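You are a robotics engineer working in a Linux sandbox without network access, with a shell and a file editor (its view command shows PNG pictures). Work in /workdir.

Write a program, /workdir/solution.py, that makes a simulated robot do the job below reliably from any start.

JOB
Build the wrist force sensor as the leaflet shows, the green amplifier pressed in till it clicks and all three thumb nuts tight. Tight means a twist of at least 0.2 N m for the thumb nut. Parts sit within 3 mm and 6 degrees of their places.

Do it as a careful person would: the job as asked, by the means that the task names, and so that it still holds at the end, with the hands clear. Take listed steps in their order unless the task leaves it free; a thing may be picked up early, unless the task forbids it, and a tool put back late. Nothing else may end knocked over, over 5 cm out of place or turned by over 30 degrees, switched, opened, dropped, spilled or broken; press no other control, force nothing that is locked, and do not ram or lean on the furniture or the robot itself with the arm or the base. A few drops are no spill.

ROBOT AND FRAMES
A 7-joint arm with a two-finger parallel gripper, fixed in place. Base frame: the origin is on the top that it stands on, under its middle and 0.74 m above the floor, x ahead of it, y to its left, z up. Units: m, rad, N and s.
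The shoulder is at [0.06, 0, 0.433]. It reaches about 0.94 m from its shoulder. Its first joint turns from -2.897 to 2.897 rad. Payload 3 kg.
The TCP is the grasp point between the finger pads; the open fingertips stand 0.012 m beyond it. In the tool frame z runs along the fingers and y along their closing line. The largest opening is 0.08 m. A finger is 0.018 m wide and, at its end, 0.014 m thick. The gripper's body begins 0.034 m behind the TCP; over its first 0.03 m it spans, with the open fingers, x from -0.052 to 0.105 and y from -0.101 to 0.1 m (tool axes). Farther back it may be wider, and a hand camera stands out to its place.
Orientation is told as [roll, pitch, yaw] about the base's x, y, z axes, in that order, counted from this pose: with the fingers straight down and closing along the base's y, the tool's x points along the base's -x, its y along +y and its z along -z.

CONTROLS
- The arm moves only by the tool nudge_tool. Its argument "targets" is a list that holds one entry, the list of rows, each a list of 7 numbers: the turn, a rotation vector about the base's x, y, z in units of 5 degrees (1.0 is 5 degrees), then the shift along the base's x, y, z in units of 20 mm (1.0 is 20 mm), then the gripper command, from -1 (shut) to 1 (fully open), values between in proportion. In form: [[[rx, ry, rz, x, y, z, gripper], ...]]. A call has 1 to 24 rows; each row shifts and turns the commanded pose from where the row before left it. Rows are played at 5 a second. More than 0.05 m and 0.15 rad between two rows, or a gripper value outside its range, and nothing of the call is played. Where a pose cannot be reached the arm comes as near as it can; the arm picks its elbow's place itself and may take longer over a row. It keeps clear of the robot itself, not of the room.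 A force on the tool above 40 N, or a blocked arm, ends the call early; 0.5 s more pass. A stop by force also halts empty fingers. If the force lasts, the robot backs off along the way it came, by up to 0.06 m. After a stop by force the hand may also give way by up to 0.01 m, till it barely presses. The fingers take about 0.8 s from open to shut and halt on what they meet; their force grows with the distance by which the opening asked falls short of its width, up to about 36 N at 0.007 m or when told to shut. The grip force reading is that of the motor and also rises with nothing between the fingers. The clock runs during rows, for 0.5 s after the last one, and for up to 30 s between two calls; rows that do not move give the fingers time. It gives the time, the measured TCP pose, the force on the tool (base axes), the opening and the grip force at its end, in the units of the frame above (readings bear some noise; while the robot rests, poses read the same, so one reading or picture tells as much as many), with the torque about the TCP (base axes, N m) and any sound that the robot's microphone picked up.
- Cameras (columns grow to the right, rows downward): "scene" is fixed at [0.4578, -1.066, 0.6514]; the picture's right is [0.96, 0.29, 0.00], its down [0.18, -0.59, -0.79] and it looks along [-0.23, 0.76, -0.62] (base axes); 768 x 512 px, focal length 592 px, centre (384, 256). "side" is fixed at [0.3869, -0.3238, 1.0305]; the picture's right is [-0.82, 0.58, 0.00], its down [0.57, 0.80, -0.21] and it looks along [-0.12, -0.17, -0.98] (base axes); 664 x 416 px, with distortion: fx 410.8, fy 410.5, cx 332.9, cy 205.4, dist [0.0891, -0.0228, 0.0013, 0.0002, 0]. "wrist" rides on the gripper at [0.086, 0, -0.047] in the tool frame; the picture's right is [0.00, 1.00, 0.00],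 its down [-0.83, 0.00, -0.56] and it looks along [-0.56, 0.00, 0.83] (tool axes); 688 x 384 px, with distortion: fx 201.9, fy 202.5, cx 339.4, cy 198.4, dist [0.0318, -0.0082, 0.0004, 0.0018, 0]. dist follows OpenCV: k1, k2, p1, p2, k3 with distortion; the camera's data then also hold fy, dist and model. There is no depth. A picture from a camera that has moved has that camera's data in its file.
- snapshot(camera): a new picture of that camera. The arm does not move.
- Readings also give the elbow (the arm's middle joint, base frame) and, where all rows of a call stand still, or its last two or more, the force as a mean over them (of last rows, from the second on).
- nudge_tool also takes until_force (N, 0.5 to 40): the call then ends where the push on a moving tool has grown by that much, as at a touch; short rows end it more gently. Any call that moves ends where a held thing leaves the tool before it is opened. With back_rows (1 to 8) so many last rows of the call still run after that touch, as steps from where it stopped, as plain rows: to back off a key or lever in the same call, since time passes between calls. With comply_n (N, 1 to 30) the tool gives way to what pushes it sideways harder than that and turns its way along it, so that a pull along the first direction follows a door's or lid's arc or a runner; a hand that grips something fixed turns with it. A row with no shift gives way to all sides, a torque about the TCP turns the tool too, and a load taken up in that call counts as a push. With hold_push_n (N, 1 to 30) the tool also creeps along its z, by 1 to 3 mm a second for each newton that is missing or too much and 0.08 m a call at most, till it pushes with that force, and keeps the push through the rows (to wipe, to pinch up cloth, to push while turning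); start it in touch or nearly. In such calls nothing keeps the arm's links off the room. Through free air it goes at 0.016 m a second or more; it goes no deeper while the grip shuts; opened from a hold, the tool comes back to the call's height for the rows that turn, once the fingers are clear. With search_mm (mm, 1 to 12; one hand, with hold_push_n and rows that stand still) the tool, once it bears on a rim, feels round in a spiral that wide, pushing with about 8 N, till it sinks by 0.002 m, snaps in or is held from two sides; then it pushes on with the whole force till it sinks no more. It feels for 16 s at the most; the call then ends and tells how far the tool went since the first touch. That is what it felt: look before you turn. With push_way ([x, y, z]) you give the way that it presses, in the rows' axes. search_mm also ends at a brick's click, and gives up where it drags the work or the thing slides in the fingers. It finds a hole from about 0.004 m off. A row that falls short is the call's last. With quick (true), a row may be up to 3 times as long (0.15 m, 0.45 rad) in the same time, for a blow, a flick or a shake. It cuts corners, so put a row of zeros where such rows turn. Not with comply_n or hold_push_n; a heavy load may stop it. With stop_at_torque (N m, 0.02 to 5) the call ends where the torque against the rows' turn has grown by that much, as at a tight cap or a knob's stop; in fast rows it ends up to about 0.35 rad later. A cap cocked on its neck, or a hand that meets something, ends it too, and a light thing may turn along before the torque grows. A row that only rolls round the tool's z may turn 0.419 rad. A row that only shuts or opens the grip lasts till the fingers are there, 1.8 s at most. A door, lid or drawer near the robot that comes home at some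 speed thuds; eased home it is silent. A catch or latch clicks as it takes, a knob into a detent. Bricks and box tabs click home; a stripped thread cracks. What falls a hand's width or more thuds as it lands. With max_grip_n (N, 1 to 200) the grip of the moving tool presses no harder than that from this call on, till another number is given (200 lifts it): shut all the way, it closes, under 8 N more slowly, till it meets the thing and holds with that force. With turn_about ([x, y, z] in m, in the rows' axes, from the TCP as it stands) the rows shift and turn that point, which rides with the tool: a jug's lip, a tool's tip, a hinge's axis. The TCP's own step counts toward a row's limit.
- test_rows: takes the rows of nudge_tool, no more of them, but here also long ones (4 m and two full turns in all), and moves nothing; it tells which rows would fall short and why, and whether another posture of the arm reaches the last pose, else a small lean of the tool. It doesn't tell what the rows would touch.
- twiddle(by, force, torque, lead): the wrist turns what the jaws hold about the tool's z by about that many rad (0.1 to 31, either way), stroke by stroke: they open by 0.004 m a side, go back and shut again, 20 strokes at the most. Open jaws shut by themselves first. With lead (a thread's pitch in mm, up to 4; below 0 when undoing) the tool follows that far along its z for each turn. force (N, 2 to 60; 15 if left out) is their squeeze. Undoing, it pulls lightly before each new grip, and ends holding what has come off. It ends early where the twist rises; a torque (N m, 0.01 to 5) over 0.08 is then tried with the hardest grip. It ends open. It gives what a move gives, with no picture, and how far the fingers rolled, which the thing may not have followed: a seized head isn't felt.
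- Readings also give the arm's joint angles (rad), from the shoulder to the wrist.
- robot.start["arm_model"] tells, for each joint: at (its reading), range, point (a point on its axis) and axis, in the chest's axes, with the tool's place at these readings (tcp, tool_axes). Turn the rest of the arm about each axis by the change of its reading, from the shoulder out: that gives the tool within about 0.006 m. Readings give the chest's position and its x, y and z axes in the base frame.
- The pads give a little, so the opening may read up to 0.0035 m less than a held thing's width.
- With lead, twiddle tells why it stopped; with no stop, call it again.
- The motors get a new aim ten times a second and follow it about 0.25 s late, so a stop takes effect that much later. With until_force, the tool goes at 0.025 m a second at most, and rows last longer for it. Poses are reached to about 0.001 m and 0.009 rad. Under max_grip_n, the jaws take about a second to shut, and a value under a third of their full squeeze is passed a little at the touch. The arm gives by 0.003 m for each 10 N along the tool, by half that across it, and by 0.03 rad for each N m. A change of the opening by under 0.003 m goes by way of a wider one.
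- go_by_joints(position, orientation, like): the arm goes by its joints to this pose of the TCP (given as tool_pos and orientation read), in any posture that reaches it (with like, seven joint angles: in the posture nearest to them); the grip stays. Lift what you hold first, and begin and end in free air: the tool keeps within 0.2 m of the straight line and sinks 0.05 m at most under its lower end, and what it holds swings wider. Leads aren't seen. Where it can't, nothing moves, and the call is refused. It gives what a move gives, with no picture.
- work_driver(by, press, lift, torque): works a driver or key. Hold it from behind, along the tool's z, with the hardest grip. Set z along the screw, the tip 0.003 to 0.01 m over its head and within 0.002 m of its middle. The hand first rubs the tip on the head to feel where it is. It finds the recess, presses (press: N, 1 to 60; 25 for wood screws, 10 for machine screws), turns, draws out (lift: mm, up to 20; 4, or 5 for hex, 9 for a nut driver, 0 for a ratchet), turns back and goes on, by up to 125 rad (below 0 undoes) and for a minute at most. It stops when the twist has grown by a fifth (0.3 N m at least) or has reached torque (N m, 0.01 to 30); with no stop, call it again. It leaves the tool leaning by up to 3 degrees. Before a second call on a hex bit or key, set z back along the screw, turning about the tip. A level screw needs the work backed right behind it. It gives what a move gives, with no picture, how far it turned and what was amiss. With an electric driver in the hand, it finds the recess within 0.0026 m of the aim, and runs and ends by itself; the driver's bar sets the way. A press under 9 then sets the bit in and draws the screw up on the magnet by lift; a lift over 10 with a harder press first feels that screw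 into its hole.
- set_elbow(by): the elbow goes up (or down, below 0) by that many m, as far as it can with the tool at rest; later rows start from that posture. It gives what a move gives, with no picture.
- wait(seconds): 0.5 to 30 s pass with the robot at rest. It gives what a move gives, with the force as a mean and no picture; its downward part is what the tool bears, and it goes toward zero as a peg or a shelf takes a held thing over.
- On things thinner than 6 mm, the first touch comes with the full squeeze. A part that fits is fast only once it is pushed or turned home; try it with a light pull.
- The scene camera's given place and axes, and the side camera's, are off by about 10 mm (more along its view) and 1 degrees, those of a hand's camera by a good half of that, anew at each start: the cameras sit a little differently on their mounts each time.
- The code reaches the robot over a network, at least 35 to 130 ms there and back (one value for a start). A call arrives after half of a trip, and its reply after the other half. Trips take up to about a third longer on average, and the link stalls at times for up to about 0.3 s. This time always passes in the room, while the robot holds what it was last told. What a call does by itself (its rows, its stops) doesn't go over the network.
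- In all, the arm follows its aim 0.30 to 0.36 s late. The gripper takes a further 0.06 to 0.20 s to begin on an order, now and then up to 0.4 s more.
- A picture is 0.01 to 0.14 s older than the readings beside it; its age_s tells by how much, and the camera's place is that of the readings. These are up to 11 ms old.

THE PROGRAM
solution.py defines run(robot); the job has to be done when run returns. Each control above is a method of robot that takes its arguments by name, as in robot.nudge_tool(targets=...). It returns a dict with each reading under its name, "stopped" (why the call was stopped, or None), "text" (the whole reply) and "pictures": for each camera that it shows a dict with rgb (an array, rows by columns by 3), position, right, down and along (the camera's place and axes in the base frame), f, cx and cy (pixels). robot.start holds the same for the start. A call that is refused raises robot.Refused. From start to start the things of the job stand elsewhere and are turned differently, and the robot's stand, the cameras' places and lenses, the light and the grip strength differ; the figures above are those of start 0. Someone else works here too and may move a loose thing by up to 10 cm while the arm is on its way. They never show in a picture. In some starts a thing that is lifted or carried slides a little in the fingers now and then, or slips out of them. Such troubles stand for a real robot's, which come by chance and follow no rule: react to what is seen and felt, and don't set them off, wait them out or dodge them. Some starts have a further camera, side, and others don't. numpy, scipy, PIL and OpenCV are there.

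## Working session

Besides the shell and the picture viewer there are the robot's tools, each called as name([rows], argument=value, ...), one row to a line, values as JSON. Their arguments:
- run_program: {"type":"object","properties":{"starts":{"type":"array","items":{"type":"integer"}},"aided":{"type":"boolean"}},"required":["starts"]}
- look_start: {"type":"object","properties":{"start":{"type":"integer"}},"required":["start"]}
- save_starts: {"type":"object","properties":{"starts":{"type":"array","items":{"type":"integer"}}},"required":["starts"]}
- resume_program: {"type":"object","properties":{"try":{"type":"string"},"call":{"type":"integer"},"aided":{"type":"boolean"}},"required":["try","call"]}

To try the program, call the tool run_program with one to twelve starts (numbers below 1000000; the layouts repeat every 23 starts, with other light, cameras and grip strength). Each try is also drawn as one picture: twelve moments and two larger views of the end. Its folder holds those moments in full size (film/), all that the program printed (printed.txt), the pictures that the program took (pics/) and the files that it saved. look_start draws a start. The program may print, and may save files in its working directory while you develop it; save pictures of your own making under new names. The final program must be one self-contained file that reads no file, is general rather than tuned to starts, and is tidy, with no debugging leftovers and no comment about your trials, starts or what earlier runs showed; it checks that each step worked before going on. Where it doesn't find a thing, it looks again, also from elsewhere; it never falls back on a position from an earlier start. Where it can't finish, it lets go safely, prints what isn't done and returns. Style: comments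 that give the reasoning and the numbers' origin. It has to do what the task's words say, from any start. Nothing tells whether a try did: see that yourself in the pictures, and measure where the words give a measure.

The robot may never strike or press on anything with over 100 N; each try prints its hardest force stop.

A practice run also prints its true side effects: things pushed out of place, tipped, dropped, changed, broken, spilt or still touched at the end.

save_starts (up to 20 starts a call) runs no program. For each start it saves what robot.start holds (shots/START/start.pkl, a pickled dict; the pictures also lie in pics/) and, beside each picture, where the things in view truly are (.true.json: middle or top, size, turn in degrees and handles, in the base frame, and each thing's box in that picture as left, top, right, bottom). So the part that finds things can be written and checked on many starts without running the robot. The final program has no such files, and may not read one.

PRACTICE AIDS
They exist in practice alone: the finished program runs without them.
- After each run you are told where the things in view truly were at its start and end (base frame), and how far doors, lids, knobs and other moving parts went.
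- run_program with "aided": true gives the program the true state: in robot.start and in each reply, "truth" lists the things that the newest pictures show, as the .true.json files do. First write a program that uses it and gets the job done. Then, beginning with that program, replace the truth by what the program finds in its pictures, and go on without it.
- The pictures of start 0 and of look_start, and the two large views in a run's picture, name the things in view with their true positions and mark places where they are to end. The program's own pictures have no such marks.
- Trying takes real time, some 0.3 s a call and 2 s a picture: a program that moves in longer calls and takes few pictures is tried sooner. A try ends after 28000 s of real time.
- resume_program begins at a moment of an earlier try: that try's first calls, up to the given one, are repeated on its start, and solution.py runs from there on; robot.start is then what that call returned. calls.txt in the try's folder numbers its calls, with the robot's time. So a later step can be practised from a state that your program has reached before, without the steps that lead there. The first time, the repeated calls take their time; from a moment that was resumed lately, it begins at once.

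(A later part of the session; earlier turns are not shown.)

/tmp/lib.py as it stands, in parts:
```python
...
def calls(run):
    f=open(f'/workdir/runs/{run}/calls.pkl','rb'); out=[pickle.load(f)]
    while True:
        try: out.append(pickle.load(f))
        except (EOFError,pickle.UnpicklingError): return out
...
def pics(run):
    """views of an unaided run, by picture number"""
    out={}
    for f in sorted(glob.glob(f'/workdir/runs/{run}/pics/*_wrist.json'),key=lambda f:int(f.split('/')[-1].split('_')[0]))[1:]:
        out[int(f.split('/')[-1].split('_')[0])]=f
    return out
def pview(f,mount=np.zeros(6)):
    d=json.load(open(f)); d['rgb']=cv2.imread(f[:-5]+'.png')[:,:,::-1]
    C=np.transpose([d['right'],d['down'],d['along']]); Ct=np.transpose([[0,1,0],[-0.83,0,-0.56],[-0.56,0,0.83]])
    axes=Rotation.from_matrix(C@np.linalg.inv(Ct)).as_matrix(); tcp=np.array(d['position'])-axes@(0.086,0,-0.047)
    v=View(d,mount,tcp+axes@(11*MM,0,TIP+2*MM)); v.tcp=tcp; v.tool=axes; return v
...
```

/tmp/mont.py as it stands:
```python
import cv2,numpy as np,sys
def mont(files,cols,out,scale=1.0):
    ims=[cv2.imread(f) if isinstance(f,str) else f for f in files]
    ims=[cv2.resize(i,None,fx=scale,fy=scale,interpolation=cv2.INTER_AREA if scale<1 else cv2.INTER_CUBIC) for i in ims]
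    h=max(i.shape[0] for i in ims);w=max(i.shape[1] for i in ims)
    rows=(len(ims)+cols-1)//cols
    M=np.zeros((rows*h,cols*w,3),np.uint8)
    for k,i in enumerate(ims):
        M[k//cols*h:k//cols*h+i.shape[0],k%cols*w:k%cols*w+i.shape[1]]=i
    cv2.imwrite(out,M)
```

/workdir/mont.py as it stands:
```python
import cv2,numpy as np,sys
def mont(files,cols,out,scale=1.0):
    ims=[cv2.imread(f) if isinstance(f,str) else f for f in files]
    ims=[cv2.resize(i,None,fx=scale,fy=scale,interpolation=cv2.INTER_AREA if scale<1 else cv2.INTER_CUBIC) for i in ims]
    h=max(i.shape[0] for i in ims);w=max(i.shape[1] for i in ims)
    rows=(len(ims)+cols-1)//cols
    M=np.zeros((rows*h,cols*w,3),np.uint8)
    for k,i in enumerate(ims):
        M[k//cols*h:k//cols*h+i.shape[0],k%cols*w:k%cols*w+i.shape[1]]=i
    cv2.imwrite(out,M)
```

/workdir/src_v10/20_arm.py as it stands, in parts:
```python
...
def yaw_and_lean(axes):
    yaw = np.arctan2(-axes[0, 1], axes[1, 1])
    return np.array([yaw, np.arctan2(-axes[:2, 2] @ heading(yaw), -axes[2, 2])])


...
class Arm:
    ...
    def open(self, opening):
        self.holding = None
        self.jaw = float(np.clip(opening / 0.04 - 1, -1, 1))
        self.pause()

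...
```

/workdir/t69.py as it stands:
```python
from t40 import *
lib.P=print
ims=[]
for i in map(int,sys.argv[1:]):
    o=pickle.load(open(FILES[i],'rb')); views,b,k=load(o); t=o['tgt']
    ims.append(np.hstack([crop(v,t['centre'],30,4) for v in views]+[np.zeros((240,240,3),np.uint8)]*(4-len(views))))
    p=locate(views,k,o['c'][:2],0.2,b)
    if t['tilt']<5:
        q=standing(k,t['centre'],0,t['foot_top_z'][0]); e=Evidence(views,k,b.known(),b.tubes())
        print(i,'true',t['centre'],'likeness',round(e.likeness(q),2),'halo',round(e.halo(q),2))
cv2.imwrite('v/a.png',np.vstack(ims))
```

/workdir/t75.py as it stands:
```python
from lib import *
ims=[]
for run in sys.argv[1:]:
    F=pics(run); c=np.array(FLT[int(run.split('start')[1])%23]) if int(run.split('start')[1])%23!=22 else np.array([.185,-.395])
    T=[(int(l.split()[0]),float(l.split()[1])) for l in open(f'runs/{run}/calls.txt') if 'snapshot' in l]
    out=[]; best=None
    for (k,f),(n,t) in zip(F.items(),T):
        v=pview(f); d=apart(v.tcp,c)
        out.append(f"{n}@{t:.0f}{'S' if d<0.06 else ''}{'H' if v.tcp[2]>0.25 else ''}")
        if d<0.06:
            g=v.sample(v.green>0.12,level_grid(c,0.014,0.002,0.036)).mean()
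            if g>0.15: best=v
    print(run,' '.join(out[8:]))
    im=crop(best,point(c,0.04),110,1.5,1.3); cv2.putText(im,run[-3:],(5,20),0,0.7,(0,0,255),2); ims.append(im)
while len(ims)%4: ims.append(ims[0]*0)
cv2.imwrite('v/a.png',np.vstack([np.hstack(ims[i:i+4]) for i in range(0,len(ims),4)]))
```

```bash
cd /workdir && cat e2.txt; python t75.py $(ls runs | grep ^038)
```

```text
12 32_start21 232 load cell [0.322, -0.304, 0.029] 0 z0.14 d0.00 off 4
95 33_start21 354 tool plate [0.461, -0.312, 0.035] 25 z0.14 d0.00 off 3
135 33_start2 401 load cap [0.351, 0.173, 0.009] 90 z0.14 d0.03 None
164 33_start9 924 preload bush [0.323, -0.355, 0.01] 90 z0.15 d0.09 off 87
165 33_start9 956 preload bush [0.323, -0.355, 0.01] 90 z0.15 d0.09 off 94
178 34_start18 317 load cap [0.322, 0.281, 0.03] 165 z0.15 d0.02 None
179 34_start18 350 load cap [0.319, 0.281, 0.028] 180 z0.14 d0.00 tilt 49/180
180 34_start18 383 load cap [0.32, 0.282, 0.028] 180 z0.14 d0.00 None
181 34_start18 396 load cap [0.32, 0.282, 0.028] 180 z0.31 d0.01 None
182 34_start18 408 load cap [0.32, 0.282, 0.028] 180 z0.31 d0.03 None
183 34_start18 420 load cap [0.32, 0.282, 0.028] 180 z0.31 d0.16 None
184 34_start18 432 load cap [0.32, 0.282, 0.028] 180 z0.31 d0.17 None
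185 34_start18 516 load cap [0.369, 0.279, 0.031] 90 z0.14 d0.03 off 50
189 34_start18 644 load cap [0.369, 0.279, 0.031] 90 z0.31 d0.02 None
190 34_start18 668 load cap [0.369, 0.279, 0.031] 90 z0.31 d0.14 None
191 34_start18 678 load cap [0.369, 0.279, 0.031] 90 z0.14 d0.00 tilt 0/90
229 34_start2 378 load cell [0.426, 0.25, 0.028] 90 z0.14 d0.01 off 6
236 34_start4 126 load cell [0.356, -0.202, 0.013] 90 z0.15 d0.02 off 6
038_start254 39@55 45@64 50@71 55@78 60@84 66@94 80@117S 85@123 105@157S 110@167 121@182 126@189 131@195 136@202 141@211 146@218 151@224 156@231 162@244 184@282S 191@289 209@322S 214@330 233@363S 238@373 259@412S 266@423 291@470S 297@477 314@506S 319@512 328@528S 339@548S 344@554 362@584S 365@589S 368@593S 371@598S 374@602S 380@619 399@652S 402@655S 405@659S 408@663S 411@668S 417@685 438@735S 443@741 516@879S 521@887 537@916 618@1060S 621@1065S 624@1070S 627@1074S 630@1078S 636@1094 709@1230S 721@1260S 734@1296S 747@1334S 750@1338S 753@1342S 756@1346S 759@1351S 771@1376S 774@1381S 777@1385S 780@1390S 783@1394S 795@1426S 798@1431S 801@1436S 804@1440S 807@1444S 819@1482S 822@1486S 825@1491S 828@1495S 831@1499S 843@1530S 846@1535S 849@1539S 852@1543S 855@1548S 867@1579S 879@1607S 882@1612S 885@1617S 888@1621S 891@1625S
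038_start255 39@57 54@85S 59@91 83@135S 88@142 108@181S 114@193 127@218 132@225 137@232S 142@239 147@252 152@259S 157@265 162@272 169@291 181@317 186@324S 191@331 196@338 203@356 223@397S 228@404 249@442S 254@449 265@468 270@475 275@482 280@488 286@502 306@542S 311@549 318@557 334@586 345@605 350@612 355@619 360@626 378@676 383@682 388@689 393@696 414@740 419@748 424@754 429@761 435@770 453@806S 459@814 476@845S 481@853 490@869S 509@907S 512@912S 515@916S 518@921S 523@930 526@934 529@939 532@943 537@952 545@966S 554@980S 559@986 573@1015S 578@1023 597@1061S 602@1068 617@1095S 622@1105 699@1250S 704@1258 776@1395S 783@1405 865@1569S 877@1592S 889@1616S 900@1644S 912@1668S 924@1694S 936@1720S 948@1745S 960@1769S 972@1794S
038_start256 39@52 52@75S 57@81 76@111S 82@126 103@166S 108@172 130@216S 136@228 160@284S 165@294 183@328S 191@341 213@384S 219@392 228@405 231@409 234@414 237@418 240@422 243@426 246@430 249@434 254@442 271@488S 276@494 285@509S 294@522S 299@529 319@567S 324@573 342@601S 345@604S 348@608S 351@612S 354@616S 359@626 375@654 392@690S 397@696 480@844S 485@851 565@1000S 571@1008 648@1146S 660@1174S 672@1196S 684@1228S 695@1250S 707@1273S 719@1296S 731@1323S 743@1352S 755@1376S
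038_start257 39@54 53@80S 59@87 78@118S 83@125 101@156S 107@167 120@186 125@192 130@198 135@204 140@212 145@218 150@225 155@231 161@240 181@275S 186@282 207@317S 212@324 233@361S 239@372 252@392 257@398 262@404 267@410 272@417 277@423 282@429 287@435 293@443 311@475S 316@481 331@506S 337@517 348@538S 358@556S 361@561S 364@565S 367@569S 370@573S 375@584 393@614S 398@621 414@649S 419@655 436@685S 441@690 516@823S 521@830 597@964S 603@970 680@1106S 692@1129S 705@1162S 718@1202S 730@1231S 742@1261S 754@1290S 767@1324S 779@1352S 791@1380S 803@1407S 815@1434S 827@1463S
038_start258 39@54 56@84S 61@91 83@127S 89@142 112@182S 120@196 141@239S 146@246 166@280S 171@287 194@348S 201@356 220@391S 226@399 240@424S 245@430 253@445S 265@461S 270@468 287@503S 292@510 305@535S 312@550 327@580S 332@590 408@725S 413@731 424@749 429@756 434@762 439@768 444@776 449@782 454@789 459@795 466@809 542@949S 547@957 615@1085S 628@1118S 640@1153S 653@1186S 664@1208S 676@1233S 688@1259S 701@1287S 713@1318S 725@1341S 737@1362S 749@1386S 761@1408S
038_start259 39@54 54@81S 59@87 81@124S 86@132 102@165 121@201S 128@212 150@252S 156@260 174@293S 179@302 200@339S 205@346 232@395S 238@402 256@432S 261@440 270@455S 283@479S 288@487 302@515S 305@520S 308@524S 311@529S 314@533S 319@546 334@576S 340@590 359@628S 365@638 445@794S 450@803 526@944S 531@953 607@1094S 619@1118S 632@1152S 645@1188S 657@1218S 670@1253S 682@1284S 695@1318S 708@1351S 720@1381S 732@1411S 745@1436S 757@1459S
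038_start260 39@56 52@80S 57@87 78@123S 83@134 103@187S 109@198 128@237S 133@246 155@284S 160@295 179@329S 185@342 205@384S 211@392 229@422S 234@430 242@445S 253@461S 258@467 276@499S 279@505S 282@509S 285@514S 288@518S 293@531 309@563 327@595S 330@597S 333@602S 336@606S 339@610S 346@621 361@653S 366@662 445@814S 450@821 528@969S 533@976 608@1116S 619@1134S 630@1154S 641@1180S 652@1197S 663@1218S 674@1240S 685@1256S 696@1276S 708@1299S 711@1304S 714@1308S 717@1313S 720@1317S
038_start261 40@57 57@84S 63@97 86@137S 91@144 111@185S 116@191 137@229S 142@237 160@270S 165@281 183@315S 190@327 210@370S 216@377 230@402S 235@410 243@424S 251@437S 256@443 276@483S 281@491 299@523S 305@537 325@574S 330@584 403@730S 408@736 483@882S 490@892 568@1044S 580@1066S 591@1086S 603@1113S 615@1136S 626@1159S 637@1179S 640@1184S 643@1188S 646@1192S 649@1197S 660@1225S 671@1240S 683@1264S
038_start262 40@59 55@88S 60@95 78@127S 83@135 105@172S 111@183 136@229S 141@235 162@271S 167@279 187@314S 193@325 213@361S 218@368 236@397S 242@412 253@434S 267@462S 272@468 287@494S 290@498S 293@502S 296@506S 299@510S 304@519 324@554S 327@560S 330@564S 333@568S 336@572S 342@586 361@620S 368@629 446@770S 452@778 528@915S 532@923H 535@928SH 538@932H 541@936H 544@944H 547@952H 550@956H 556@968 561@974 566@981 571@987 577@999 650@1134S 662@1164S 674@1195S 686@1225S 698@1250S 710@1274S 722@1299S 733@1318S 745@1338S 757@1362S
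038_start263 39@54 56@83S 61@90 81@130S 86@140 109@180S 114@192 129@223 148@257S 153@264 171@297S 176@307 194@340S 201@352 223@391S 229@398 243@423S 249@430 257@445S 265@458S 270@463 289@498S 292@503S 295@507S 298@512S 301@516S 307@533 324@563S 330@577 350@615S 353@618S 356@623S 359@627S 362@631S 367@644 446@791S 451@798 532@946S 538@956 615@1100S 626@1117S 637@1139S 650@1172S 661@1189S 673@1216S 685@1241S 696@1257S 707@1275S 719@1298S
038_start264 39@53 52@76S 57@81 79@116S 82@119S 85@124S 88@128S 91@132S 96@139 115@172S 121@182 130@201 135@208 140@214 145@220 152@239 173@277S 178@284 199@322S 205@336 229@378S 234@386 250@415 272@451S 277@457 295@485S 300@491 308@505S 317@518S 322@525 342@557S 348@566 363@598S 369@609 392@654S 397@663 477@804S 482@810 558@938S 563@946 640@1076S 652@1104S 663@1131S 675@1161S 687@1189S 698@1209S 709@1227S 721@1249S 732@1268S 735@1272S 738@1276S 741@1280S 744@1284S 756@1315S
038_start272 39@54 53@76S 58@83 77@117S 82@124 103@166S 110@177 131@220S 136@228 154@259S 161@268 183@309S 188@317 204@347 225@385S 231@392 246@418S 251@424 259@440S 269@454S 275@465 295@500S 300@508 318@539S 323@545 339@580 354@608S 359@618 436@759S 443@771 522@922S 527@930 595@1062S 607@1087S 619@1109S 631@1135S 643@1160S 654@1176S 665@1193S 677@1216S 688@1234S 700@1255S
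```

View /workdir/v/a.png

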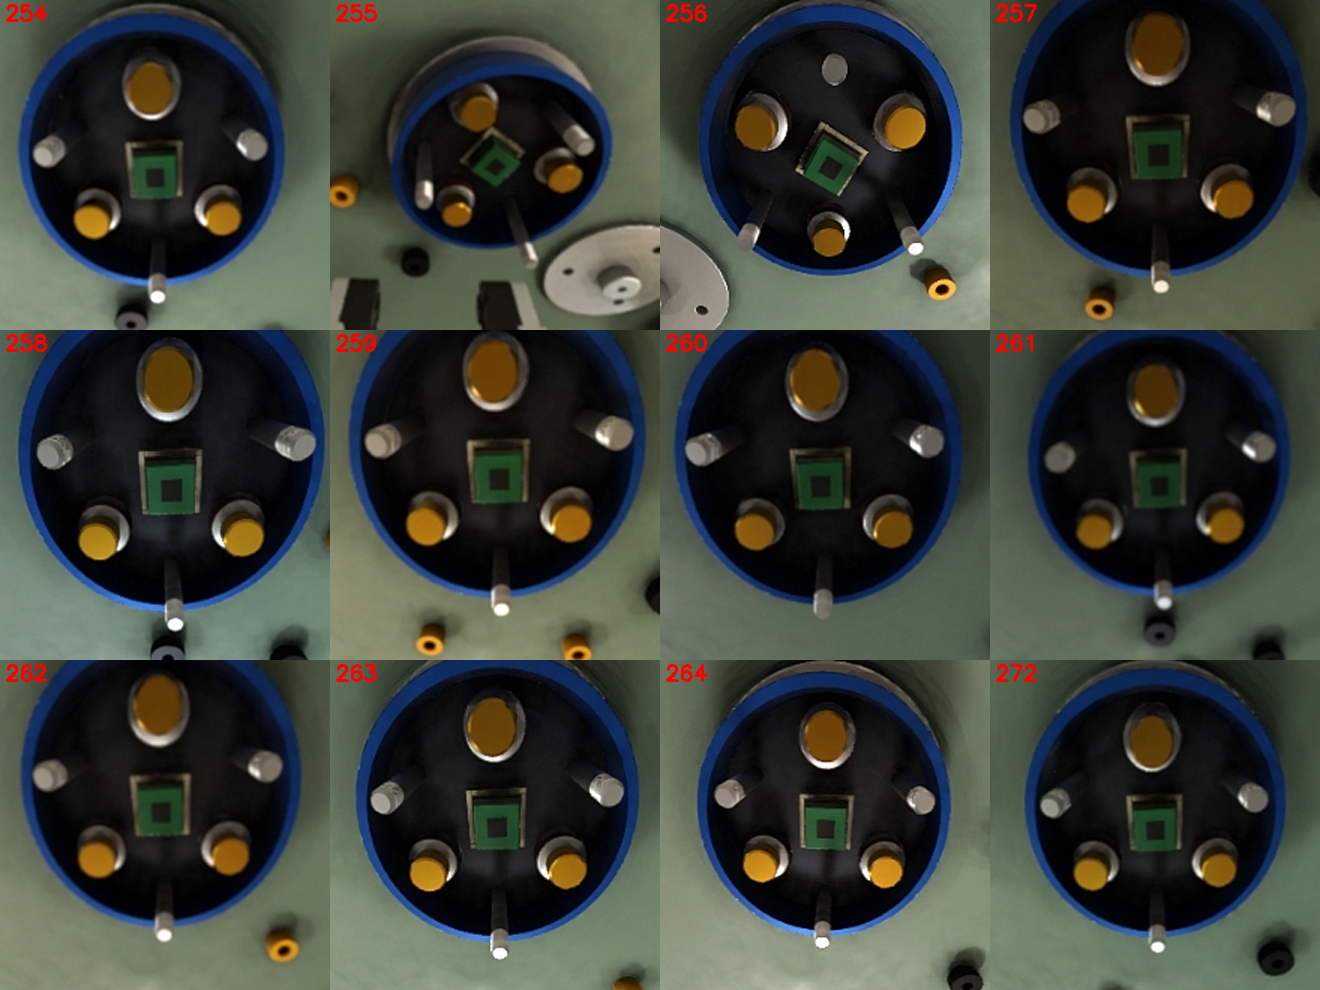

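```bash
cd /workdir && cat > t78.py <<'E'
from lib import *
for run,lo,hi in (('038_start254',39,162),('038_start255',114,435),('038_start257',107,293),('038_start258',413,466),('038_start264',121,152)):
    F=pics(run); T=[int(l.split()[0]) for l in open(f'runs/{run}/calls.txt') if 'snapshot' in l]; out=[]
    for (k,f),n in zip(F.items(),T):
        if lo<=n<=hi:
            v=pview(f); y,l=np.degrees(yaw_and_lean(v.tool)); out.append(f"{n}:({v.tcp[0]*1000:.0f},{v.tcp[1]*1000:.0f},{v.tcp[2]*1000:.0f}) {y:.0f}/{l:.0f}")
    print(run,' | '.join(out))
E
python t78.py
```

```text
038_start254 39:(269,-230,96) -0/-0 | 45:(258,-287,105) 132/-0 | 50:(294,-257,105) 42/-0 | 55:(325,-229,103) -48/-0 | 60:(294,-260,107) -138/-0 | 66:(267,-229,97) 19/-0 | 80:(280,-395,138) -0/-0 | 85:(167,-286,96) 60/-0 | 105:(258,-356,136) 60/-0 | 110:(337,-251,95) -150/-0 | 121:(367,-278,104) -132/-0 | 126:(310,-281,105) -42/-0 | 131:(319,-234,105) 48/-0 | 136:(364,-220,105) 137/-0 | 141:(308,-332,105) 132/-0 | 146:(364,-333,106) 42/0 | 151:(367,-279,105) -48/-0 | 156:(310,-274,106) -138/-1 | 162:(339,-304,95) -152/-0
038_start255 114:(273,111,94) 30/-0 | 127:(392,108,104) -153/-0 | 132:(370,162,106) 117/-0 | 137:(340,211,105) 28/0 | 142:(371,162,104) -63/-0 | 147:(305,250,105) -45/-0 | 152:(342,209,104) 45/-0 | 157:(306,251,105) 135/-0 | 162:(263,286,104) -135/-0 | 169:(235,178,95) 161/-0 | 181:(307,249,106) -45/-0 | 186:(343,207,105) 45/-0 | 191:(306,250,105) 135/-0 | 196:(263,284,105) -135/-0 | 203:(235,173,96) 169/-0 | 223:(354,212,135) -150/-0 | 228:(355,397,95) 150/-0 | 249:(355,259,135) 150/-0 | 254:(238,364,94) -105/-0 | 265:(273,341,105) -116/-0 | 270:(255,397,105) 154/-0 | 275:(200,378,105) 64/-0 | 280:(220,324,105) -26/-0 | 286:(238,362,95) -105/-0 | 306:(396,280,135) 90/-0 | 311:(180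,279,96) 30/30 | 318:(192,285,87) 30/40 | 334:(213,341,95) 30/-0 | 345:(228,377,105) -24/-0 | 350:(248,326,105) 66/-0 | 355:(202,320,105) 156/-0 | 360:(174,358,106) -114/-0 | 378:(209,410,105) -20/-0 | 383:(233,358,104) 70/-0 | 388:(181,334,106) 160/-0 | 393:(158,385,105) -110/-0 | 414:(217,343,105) -109/-0 | 419:(192,394,105) 161/-0 | 424:(142,368,105) 71/-0 | 429:(172,332,105) -19/-0 | 435:(180,357,95) 33/-0
038_start257 107:(654,-264,94) -135/-0 | 120:(591,-333,105) -122/-0 | 125:(538,-346,105) -32/-0 | 130:(525,-291,105) 58/-0 | 135:(579,-278,105) 148/-0 | 140:(606,-315,106) 154/-0 | 145:(661,-299,106) 64/-0 | 150:(643,-245,106) -26/-0 | 155:(588,-263,105) -116/-0 | 161:(624,-282,95) -126/-0 | 181:(315,-307,134) -150/-0 | 186:(369,-392,95) -30/-0 | 207:(394,-306,135) -30/-0 | 212:(363,-455,94) 90/-0 | 233:(354,-238,134) 90/-0 | 239:(541,-425,95) -150/-0 | 252:(411,-421,105) -140/0 | 257:(356,-416,106) -50/-0 | 262:(360,-359,104) 40/-0 | 267:(415,-363,105) 130/-0 | 272:(407,-426,105) 133/-0 | 277:(464,-428,105) 43/-0 | 282:(465,-371,104) -47/-0 | 287:(410,-371,106) -136/-0 | 293:(436,-399,95) -111/-0
038_start258 413:(371,-307,94) 60/-0 | 424:(341,-336,105) 135/-0 | 429:(399,-336,104) 45/-0 | 434:(399,-280,104) -45/-0 | 439:(340,-280,105) -135/-0 | 444:(441,-270,104) -125/-0 | 449:(386,-279,104) -35/-0 | 454:(376,-222,105) 55/-0 | 459:(430,-214,106) 145/-0 | 466:(239,-205,94) 90/-0
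038_start264 121:(227,-174,93) -75/-0 | 130:(257,-287,102) 134/-0 | 135:(305,-250,101) 44/-0 | 140:(343,-211,100) -46/-0 | 145:(301,-255,101) -136/-0 | 152:(229,-172,90) 4/-0
```

```bash
cd /workdir && python t69.py 178 179 180 185 191 2>&1 | cut -c1-330; grep -E '^RES (----|locate|truth|DROP|rake|grip|fitted|inject)' runs/034_start18/out.txt | sed -n '/step load cap 0/,/step housing/p' | cut -c1-200 | head -70
```

```text
RES locate load cap [('bush', [321.6, 281.8, 29.1], 169, 0.0), (' cap', [322.0, 292.6, 48.2], 178, -0.18), (' cap', [309.8, 304.8, 67.5], 94, -0.52), (' cap', [328.0, 255.8, 95.0], 142, -0.24)]
RES locate load cap [(' cap', [323.2, 272.6, 45.9], 178, -0.08), (' cap', [318.2, 281.6, 33.2], 50, 0.71), (' cap', [324.4, 299.3, 61.7], 127, -0.27)]
RES hollow 1 [-0.17 -0.02  0.38  0.22]
RES hollow -1 []
RES locate load cap [('bush', [320.5, 282.6, 31.7], 84, 0.0), (' cap', [341.2, 292.8, 71.5], 88, -0.51), (' cap', [291.8, 297.2, 83.1], 104, -0.49)]
RES locate load cap [(' cap', [319.1, 282.8, 32.8], 3, 0.87), (' cap', [368.8, 280.5, 34.2], 78, 0.5), (' cap', [343.5, 282.1, 69.5], 61, -0.01)]
RES hollow 1 [-0.59 -0.36  0.75  1.16]
RES hollow -1 []
RES locate load cap [(' cap', [368.8, 279.9, 32.1], 0, 0.84), (' cap', [364.2, 297.2, 63.6], 92, -0.51)]
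RES hollow 1 [ 0.01 -0.46 -0.28  0.08]
RES hollow -1 []
RES ---- step load cap 0 rake
RES grip load cap 17.3 18.0 12.5
RES DROPPED load cap [315. 300.  75.] 515.1
RES locate load cap [(' cap', [321.6, 281.6, 30.5], 168, 0.72), (' cap', [320.7, 290.5, 47.1], 145, 0.03), (' cap', [315.3, 308.9, 71.8], 127, -0.43), (' cap', [327.8, 255.6, 95.4], 142, -0.24)]
RES truth [0.322, 0.281, 0.03] tilt 165 yaw 86.0 found [0.3216 0.2816 0.0305] 168
RES inject force rake True
RES rake [ 0.7 -0.7 -1.8] [-0.61 -0.72  2.91]
RES raked [-61.  -9.   0.] [-59.9  -9.2  -8.6] [ 0.9 -0.9  4.4] None
RES locate load cap [(' cap', [318.2, 281.6, 33.7], 34, 0.73), (' cap', [332.4, 247.1, 102.3], 138, -0.26), (' cap', [312.2, 305.7, 72.0], 67, -0.62)]
RES truth [0.319, 0.281, 0.028] tilt 180 yaw 85.0 found [0.3182 0.2816 0.0337] 34
RES inject force rake True
RES rake [ 1.1  0.6 -7.8] [ 0.17  0.14 -0.03]
RES raked [-57.  -7.   0.] [-56.7  -6.6 -17.3] [1.8 3.6 2.8] None
RES locate load cap [('bush', [320.1, 282.5, 31.2], 95, 0.0), (' cap', [354.5, 269.0, 90.9], 91, -0.45), (' cap', [341.1, 292.9, 71.2], 89, -0.51), (' cap', [299.7, 292.4, 70.4], 83, -0.39)]
RES locate load cap [('bush', [319.7, 281.4, 28.5], 0, 0.0), (' cap', [306.3, 277.1, 70.6], 103, -0.5), (' cap', [329.7, 282.3, 66.8], 179, -0.17)]
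RES locate load cap [('bush', [319.7, 281.5, 28.7], 179, 0.0), ('bush', [675.5, 337.8, 9.7], 90, 0.0)]
RES locate load cap [('bush', [317.2, 284.7, 37.9], 89, 0.0), ('bush', [301.4, 287.3, 69.7], 6, -0.0), ('bush', [317.4, 296.8, 68.1], 164, -0.0), (' cap', [296.2, 307.5, 73.7], 86, -0.62)]
RES locate load cap [('bush', [320.2, 280.7, 31.7], 82, 0.0), ('bush', [660.9, 325.9, 9.7], 90, 0.0), ('bush', [673.0, 358.2, 9.8], 90, 0.0), (' cap', [331.8, 256.1, 76.6], 75, -0.53)]
RES grip load cap 17.0 18.0 12.1
RES grip load cap 17.4 18.0 12.4
RES fitted load cap 0 868.2
RES ---- step load cap 1 rake
RES grip load cap 17.0 18.0 12.1
RES DROPPED load cap [349. 252.  74.] 905.3
RES locate load cap [(' cap', [319.4, 282.9, 32.7], 7, 0.88), (' cap', [368.8, 280.5, 34.2], 78, 0.51), (' cap', [343.6, 282.0, 69.3], 61, -0.01)]
RES truth [0.32, 0.282, 0.028] tilt 180 yaw 86.0 found [0.3194 0.2829 0.0327] 7
RES inject force rake True
RES rake [ 0.3  0.3 -3.4] [-0.31 -0.22  2.22]
RES raked [-59.  -5.   0.] [-59.   -3.4  -9.6] [0.2 0.1 0.2] None
RES locate load cap [(' cap', [285.7, 278.6, 25.3], 135, 0.93), (' cap', [368.4, 280.1, 34.5], 97, 0.87), (' cap', [335.4, 289.8, 75.9], 49, -0.5), (' cap', [323.1, 270.0, 75.5], 127, -0.45)]
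RES truth [0.286, 0.278, 0.026] tilt 135 yaw 89.0 found [0.2857 0.2786 0.0253] 135
RES inject force rake True
RES rake [ 1.1 -0.  -1.9] [ 0.03 -0.25  2.16]
RES raked [-30.  -3.   0.] [-29.3  -2.9  -6.7] [ 0.9  0.2 -0.1] None
RES locate load cap [(' cap', [269.4, 275.8, 5.8], 0, 0.97), (' cap', [368.9, 279.6, 32.6], 90, 0.9), (' cap', [343.9, 260.7, 64.1], 88, -0.64)]
RES truth [0.27, 0.276, 0.006] tilt 0 yaw 115.0 found [0.2694 0.2758 0.0058] 0
RES rake [ 1.2 -1.1 -2.2] [-0.36 -0.49  2.44]
RES raked [-30.  -4.   0.] [-27.6  -4.1  -2.3] [1.1 1.3 3. ] None
RES locate load cap [(' cap', [240.4, 272.5, 5.8], 0, 0.96), (' cap', [369.1, 279.1, 34.4], 89, 0.86), (' cap', [351.8, 284.9, 50.2], 46, -0.74), (' cap', [324.5, 292.8, 78.4], 91, -0.66)]
RES truth [0.24, 0.272, 0.006] tilt 0 yaw 115.0 found [0.2404 0.2725 0.0058] 0
RES grip load cap 17.1 18.0 12.2
RES fitted load cap 1 1184.9
RES ---- step load cap 2 rake
RES locate load cap [('bush', [369.6, 279.9, 35.9], 90, 0.0), (' cap', [366.8, 292.9, 67.8], 92, -0.54), ('bush', [674.5, 337.6, 9.7], 90, 0.0), (' cap', [343.8, 278.5, 91.8], 92, -0.46)]
RES locate load cap [('bush', [369.6, 279.2, 33.8], 87, 0.0), (' cap', [331.9, 283.7, 76.9], 135, -0.35), (' cap', [335.5, 309.9, 78.8], 66, -0.5)]
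RES locate load cap [(' cap', [367.2, 279.5, 31.9], 1, 0.91), ('bush', [661.7, 330.0, 9.8], 90, 0.0), ('bush', [674.9, 352.8, 10.0], 92, -0.0), ('bush', [732.7, 334.9, 7.4], 180, -0.0)]
RES locate load cap [(' cap', [368.8, 279.9, 32.0], 1, 0.84), (' cap', [364.7, 296.0, 62.0], 96, -0.45)]
RES truth [0.369, 0.279, 0.031] tilt 90 yaw -131.0 found [0.3688 0.2799 0.032 ] 1
RES rake [-0.1  0.9 -1.2] [-0.27  0.06  2.78]
RES raked [ 59. -12.   0.] [ 57.6 -12.2  -3.8] [ 0.  -0.3  0.9] None
RES locate load cap [(' cap', [427.9, 266.5, 8.5], 90, 0.64), (' cap', [409.3, 274.5, 33.2], 85, -0.59), (' cap', [378.5, 287.2, 67.6], 64, -0.73), (' cap', [410.4, 258.4, 9.8], 107, -1.07)]
RES locate load cap [(' cap', [428.6, 266.7, 8.4], 90, 0.96)]
RES truth [0.428, 0.267, 0.009] tilt 90 yaw -99.0 found [0.4286 0.2667 0.0084] 90
RES grip load cap 16.9 16.9 12.7
RES locate load cap [(' cap', [695.6, 158.4, 5.8], 179, 0.91), (' cap', [778.7, 292.0, 8.9], 85, -0.24), ('bush', [863.2, 216.1, 12.2], 49, 0.0), ('bush', [660.0, 321.9, 9.7], 90, 0.0)]
RES truth [0.696, 0.158, 0.006] tilt 180 yaw 141.0 found [0.6956 0.1584 0.0058] 179
RES grip load cap 16.9 17.1 11.9
RES locate load cap [(' cap', [453.4, 150.7, 8.4], 90, 0.95), (' cap', [553.8, -32.4, 8.5], 89, -0.98), (' cap', [595.1, -26.9, 9.4], 79, -1.47)]
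RES truth [0.454, 0.151, 0.009] tilt 90 yaw -95.0 found [0.4534 0.1507 0.0084] 90
RES grip load cap 16.9 16.8 12.0
RES locate load cap [(' cap', [695.5, 158.2, 5.8], 0, 0.96), (' cap', [778.7, 290.7, 8.8], 86, -0.34), ('bush', [864.2, 212.3, 12.2], 50, 0.0), ('bush', [864.0, 262.5, 12.1], 43, -0.0)]
RES truth [0.696, 0.159, 0.006] tilt 0 yaw -161.0 found [0.6955 0.1582 0.0058] 0
RES grip load cap 17.2 18.0 12.3
RES DROPPED load cap [375. 295.  96.] 1599.8
RES locate load cap [(' cap', [371.4, 251.0, 28.3], 5, 0.74), (' cap', [359.3, 252.0, 46.3], 58, 0.07), (' cap', [383.6, 253.0, 54.5], 90, -0.33), (' cap', [334.3, 284.3, 99.8], 69, -0.42)]
RES truth [0.372, 0.251, 0.028] tilt 0 yaw 108.0 found [0.3714 0.251  0.0283] 5
RES inject force rake True
RES rake [-0.2  0.5 -2.7] [ 0.11 -0.05  1.99]
RES raked [ 26. -32.   0.] [ 24.8 -32.2  -7.9] [0.8 0.3 0.5] None
RES locate load cap [(' cap', [419.9, 195.3, 8.5], 91, 0.92), (' cap', [374.7, 230.2, 71.0], 70, -0.71)]
```

View /workdir/v/a.png

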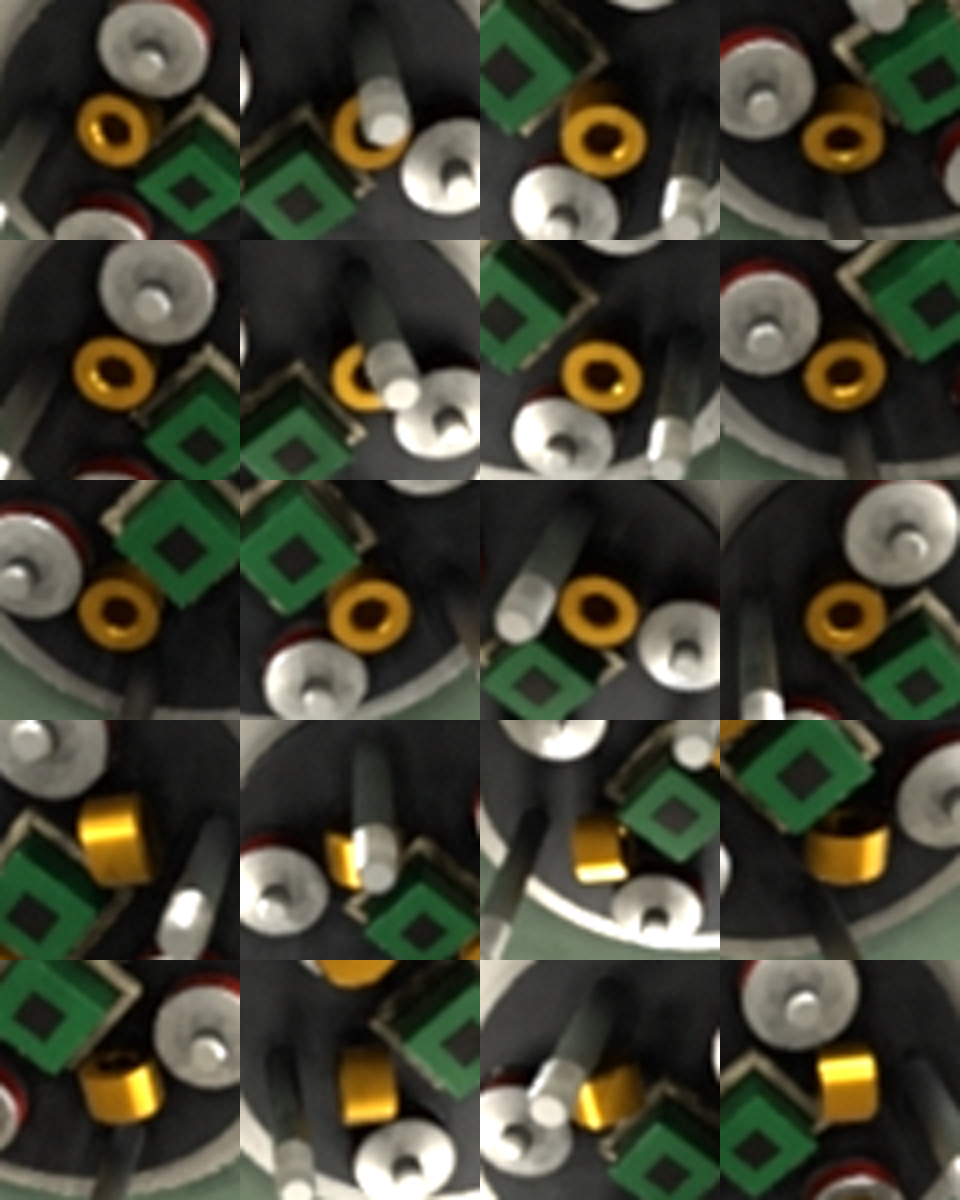

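```bash
cd /workdir && cmp solution.py final_v3.py && echo same && wc -l solution.py && python3 -m py_compile solution.py && echo compiled && grep -nE "open\(|pickle|imwrite|truth|DEV|debug|np\.save|np\.load" solution.py | head; grep -niE "start [0-9]|trial|earlier run|try [0-9]|batch" solution.py | head; ls -d */ | head -50
```

```text
same
1933 solution.py
compiled
445:    def open(self, opening):
1620:            arm.open(grasp.opening)
1647:        arm.open(grasp.opening)
1657:            arm.open(grasp.opening)
1677:        arm.open(arm.width + 7 * MM)
1779:        arm.open(NUT.width + 5 * MM)
1802:        arm.open(0)
1885:        arm.open(NUT.width + 10 * MM)
652:        def misses(trial):
653:            outlines = (shape(trial, view)[:, :3] for view in views)
656:                                  + [0.2 * (trial - guess) / spread])
__pycache__/
cs/
pics/
runs/
shots/
src/
src_v1/
src_v10/
src_v2/
src_v3/
src_v4/
src_v5/
src_v6/
src_v7/
src_v8/
src_v9/
start0/
v/
```

```bash
cd /workdir && sed -n 1,140p solution.py
```

```text
"""Builds the wrist force sensor in the leaflet's order: amplifier, cells, caps, ring, plate, bushes, nuts.

The cameras find the flange and the parts. Each part is measured again from close by, carried low and
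round the sensor, and set in by feel; then the step is checked by depth and by sight, and the amplifier
by its click. A part that gets away is looked for, stood upright on the bench and taken again. At the
end the thumb nuts are tightened in turn, till the wrist reads the twist asked at all three.
"""
from contextlib import suppress
from copy import copy
from dataclasses import dataclass
from functools import cache, cached_property
from itertools import islice, product

import cv2
import numpy as np
from scipy.optimize import least_squares
from scipy.spatial.transform import Rotation

MM = 0.001
DEG = np.pi / 180
UP = np.array([0.0, 0.0, 1.0])


class Trouble(Exception):
    """The work cannot go on; the text says what is amiss."""


class Dropped(Exception):
    """The part has left the fingers."""


def wrap(angle, period=2 * np.pi):
    return (angle + period / 2) % period - period / 2


def heading(angle):
    return np.array([np.cos(angle), np.sin(angle)])


def bearing(origin, p):
    return np.arctan2(p[1] - origin[1], p[0] - origin[0])


def apart(a, b):
    """Distance in plan."""
    return float(np.hypot(a[0] - b[0], a[1] - b[1]))


def point(xy, z):
    return np.array([xy[0], xy[1], z])


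def spun(yaw):
    return Rotation.from_euler("z", yaw).as_matrix()


def arc(origin, a, b, step, long_way=False):
    """Places from a to b, about step apart, that go round the origin."""
    first, turn = bearing(origin, a), wrap(bearing(origin, b) - bearing(origin, a))
    turn -= long_way * np.copysign(2 * np.pi, turn)
    radii = apart(a, origin), apart(b, origin)
    count = int(np.ceil(np.hypot(radii[1] - radii[0], max(radii) * turn) / step)) + 1
    return origin + (np.linspace(*radii, count) * heading(first + np.linspace(0, turn, count))).T


# ---------------------------------------------------------------- the kit

# Sizes as measured in close pictures and with the fingers; heights count from the bench.
RIM_R, RIM_Z = 66 * MM, 15.5 * MM            # the flange's metal rim
DISC_R, DISC_Z = 55 * MM, 21.7 * MM          # the black disc on it
SOCKET_HALF, SOCKET_Z = 13 * MM, 26 * MM     # middle line of the cream socket's frame
STUD_CIRCLE, STUD_R, STUD_Z = 42 * MM, 4 * MM, 78 * MM
POCKET_CIRCLE = 38 * MM                      # the pockets lie midway between the studs
THIRDS = np.arange(3) * 120 * DEG
RING_WALL = 58.1 * MM                        # radius of the middle of the ring's wall
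BOSS_Z, PIN_Z = 21 * MM, 25 * MM             # the tops of the plate's boss and of a cell's pin
BORE_R = 4.8 * MM                            # the holes in the plate and the bushes
NUT_HOME = 68 * MM                           # a tight nut's foot, on the bush
PITCH = 1.25                                 # mm, the usual one for the studs' 8 mm


@dataclass(frozen=True)
class Kind:
    name: str
    colour: str
    radius: float    # of the body
    height: float    # of the body, without a pin or boss
    width: float     # where the fingers take it
    grip: float      # height of the fingertips over its foot
    entry: float     # height of its foot where it meets its place in the sensor
    seat: float      # height of its foot when it is set in


# Each grip is as low as it can be with the hand's body, which begins 46 mm behind the fingertips,
# still above the studs when the part is seated. So a cell goes by its pin.
AMPLIFIER = Kind("amplifier", "green", *np.array([12.5, 16, 21, 8.5, 26, 22]) * MM)
CELL = Kind("load cell", "metal", *np.array([12.7, 16, 8, 18, 22, 16]) * MM)
CAP = Kind("load cap", "yellow", *np.array([8.5, 11.5, 18, 3, 41, 34]) * MM)
RING = Kind("housing ring", "blue", *np.array([60.3, 30, 4.3, 20, 22, 16]) * MM)
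PLATE = Kind("tool plate", "metal", *np.array([60.8, 7, 29.4, 10, 78, 46]) * MM)
BUSH = Kind("preload bush", "yellow", *np.array([9.8, 14.7, 20, 4, 78, 53]) * MM)
NUT = Kind("thumb nut", "black", *np.array([12.4, 16, 26, 4, 78, 76]) * MM)
KINDS = (AMPLIFIER, CELL, CAP, RING, PLATE, BUSH, NUT)
LARGE = (RING, PLATE)
STEPS = [(kind, number) for kind in KINDS for number in range(1 if kind in (AMPLIFIER, *LARGE) else 3)]

# Half sections, from the middle of the foot round to the top: radius and height in mm, and whether
# the stretch up to that corner is a marking: the chip, the red band, a hole.
SECTIONS = {
    AMPLIFIER: [(0, 0, 0), (10.5, 0, 0), (10.5, 16, 0), (4.6, 16, 0), (0, 16, 1)],
    CELL: [(0, 0, 0), (12.7, 0, 0), (12.7, 9.5, 0), (12.7, 15, 1), (12, 16, 0), (4, 16, 0), (4, 25, 0), (0, 25, 0)],
    CAP: [(0, 0, 0), (4.3, 0, 1), (8.5, 0, 0), (8.5, 11.5, 0), (0, 11.5, 0)],
    RING: [(56, 0, 0), (60.3, 0, 0), (60.3, 30, 0), (56, 30, 0), (56, 0, 0)],
    PLATE: [(0, 0, 0), (60.8, 0, 0), (60.8, 7, 0), (14.7, 7, 0), (14.7, 21, 0), (0, 21, 0)],
    BUSH: [(0, 0, 0), (4.8, 0, 1), (9.8, 0, 0), (9.8, 14.7, 0), (4.8, 14.7, 0), (0, 14.7, 1)],
    NUT: [(0, 0, 0), (9, 0, 0), (9, 4, 0), (12.6, 4, 0), (12.6, 16, 0), (0, 16, 0)],
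}


def rounds(kind):
    """Points round a part's axis at unit radius, and the outward direction at each."""
    count = 48 if kind in LARGE else 20
    unit = np.c_[heading((np.arange(count) + 0.5) * 2 * np.pi / count).T, np.zeros(count)]
    if kind is AMPLIFIER:   # it is square
        unit = unit / abs(unit).max(1, keepdims=True)
        return unit, np.trunc(unit * 1.01)
    return unit, unit


@cache
def skin(kind):
    """Patches of a part's surface, from the middle of its body: places, normals times area, and markings."""
    unit, outward = rounds(kind)
    places, normals, marks = [], [], []
    for (r0, z0, _), (r1, z1, marked) in zip(SECTIONS[kind], SECTIONS[kind][1:]):
        steps = int(np.ceil(np.hypot(r1 - r0, z1 - z0) / (12 if kind in LARGE else 4)))
        for share in (np.arange(steps) + 0.5) / steps:
            r, z = r0 + share * (r1 - r0), z0 + share * (z1 - z0)
            places.append((r * unit + z * UP) * MM - kind.height / 2 * UP)
            normals.append(((z1 - z0) * outward - (r1 - r0) * UP) * 2 * np.pi * r / len(unit) / steps)
```

```bash
cd /workdir && ls runs | tail -20; d=$(ls -d runs/*038*254* 2>/dev/null | head -1); echo $d; ls $d; cat $d/printed.txt; tail -60 $d/calls.txt | cut -c1-260
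```

```text
035_start250
035_start251
035_start252
035_start253
036_start246
037_start243
037_start246
037_start249
038_start254
038_start255
038_start256
038_start257
038_start258
038_start259
038_start260
038_start261
038_start262
038_start263
038_start264
038_start272
runs/038_start254
calls.txt
film
film.png
pics
printed.txt
solution.py
833 1505.9 s go_by_joints
834 1508.8 s nudge_tool
835 1510.3 s nudge_tool
836 1512.1 s nudge_tool
837 1518.1 s nudge_tool
838 1523.6 s nudge_tool
839 1525.8 s nudge_tool
840 1527.3 s nudge_tool
841 1528.5 s nudge_tool
842 1529.6 s wait
843 1529.7 s snapshot
844 1533.5 s go_by_joints
845 1534.6 s wait
846 1534.7 s snapshot
847 1537.9 s go_by_joints
848 1539.0 s wait
849 1539.1 s snapshot
850 1542.0 s go_by_joints
851 1543.1 s wait
852 1543.2 s snapshot
853 1546.2 s go_by_joints
854 1547.3 s wait
855 1547.5 s snapshot
856 1552.3 s nudge_tool
857 1554.4 s go_by_joints
858 1557.3 s nudge_tool
859 1558.9 s nudge_tool
860 1560.0 s nudge_tool
861 1567.1 s nudge_tool
862 1573.1 s nudge_tool
863 1574.6 s nudge_tool
864 1576.2 s nudge_tool
865 1577.7 s nudge_tool
866 1578.8 s wait
867 1578.9 s snapshot
868 1580.5 s nudge_tool
869 1583.8 s go_by_joints
870 1586.7 s nudge_tool
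871 1588.1 s nudge_tool
872 1589.1 s nudge_tool
873 1595.8 s nudge_tool
874 1601.8 s nudge_tool
875 1603.5 s nudge_tool
876 1605.1 s nudge_tool
877 1606.2 s nudge_tool
878 1607.3 s wait
879 1607.4 s snapshot
880 1611.2 s go_by_joints
881 1612.3 s wait
882 1612.4 s snapshot
883 1615.6 s go_by_joints
884 1616.7 s wait
885 1616.8 s snapshot
886 1619.8 s go_by_joints
887 1620.9 s wait
888 1621.0 s snapshot
889 1624.0 s go_by_joints
890 1625.1 s wait
891 1625.2 s snapshot
892 1629.8 s nudge_tool
```

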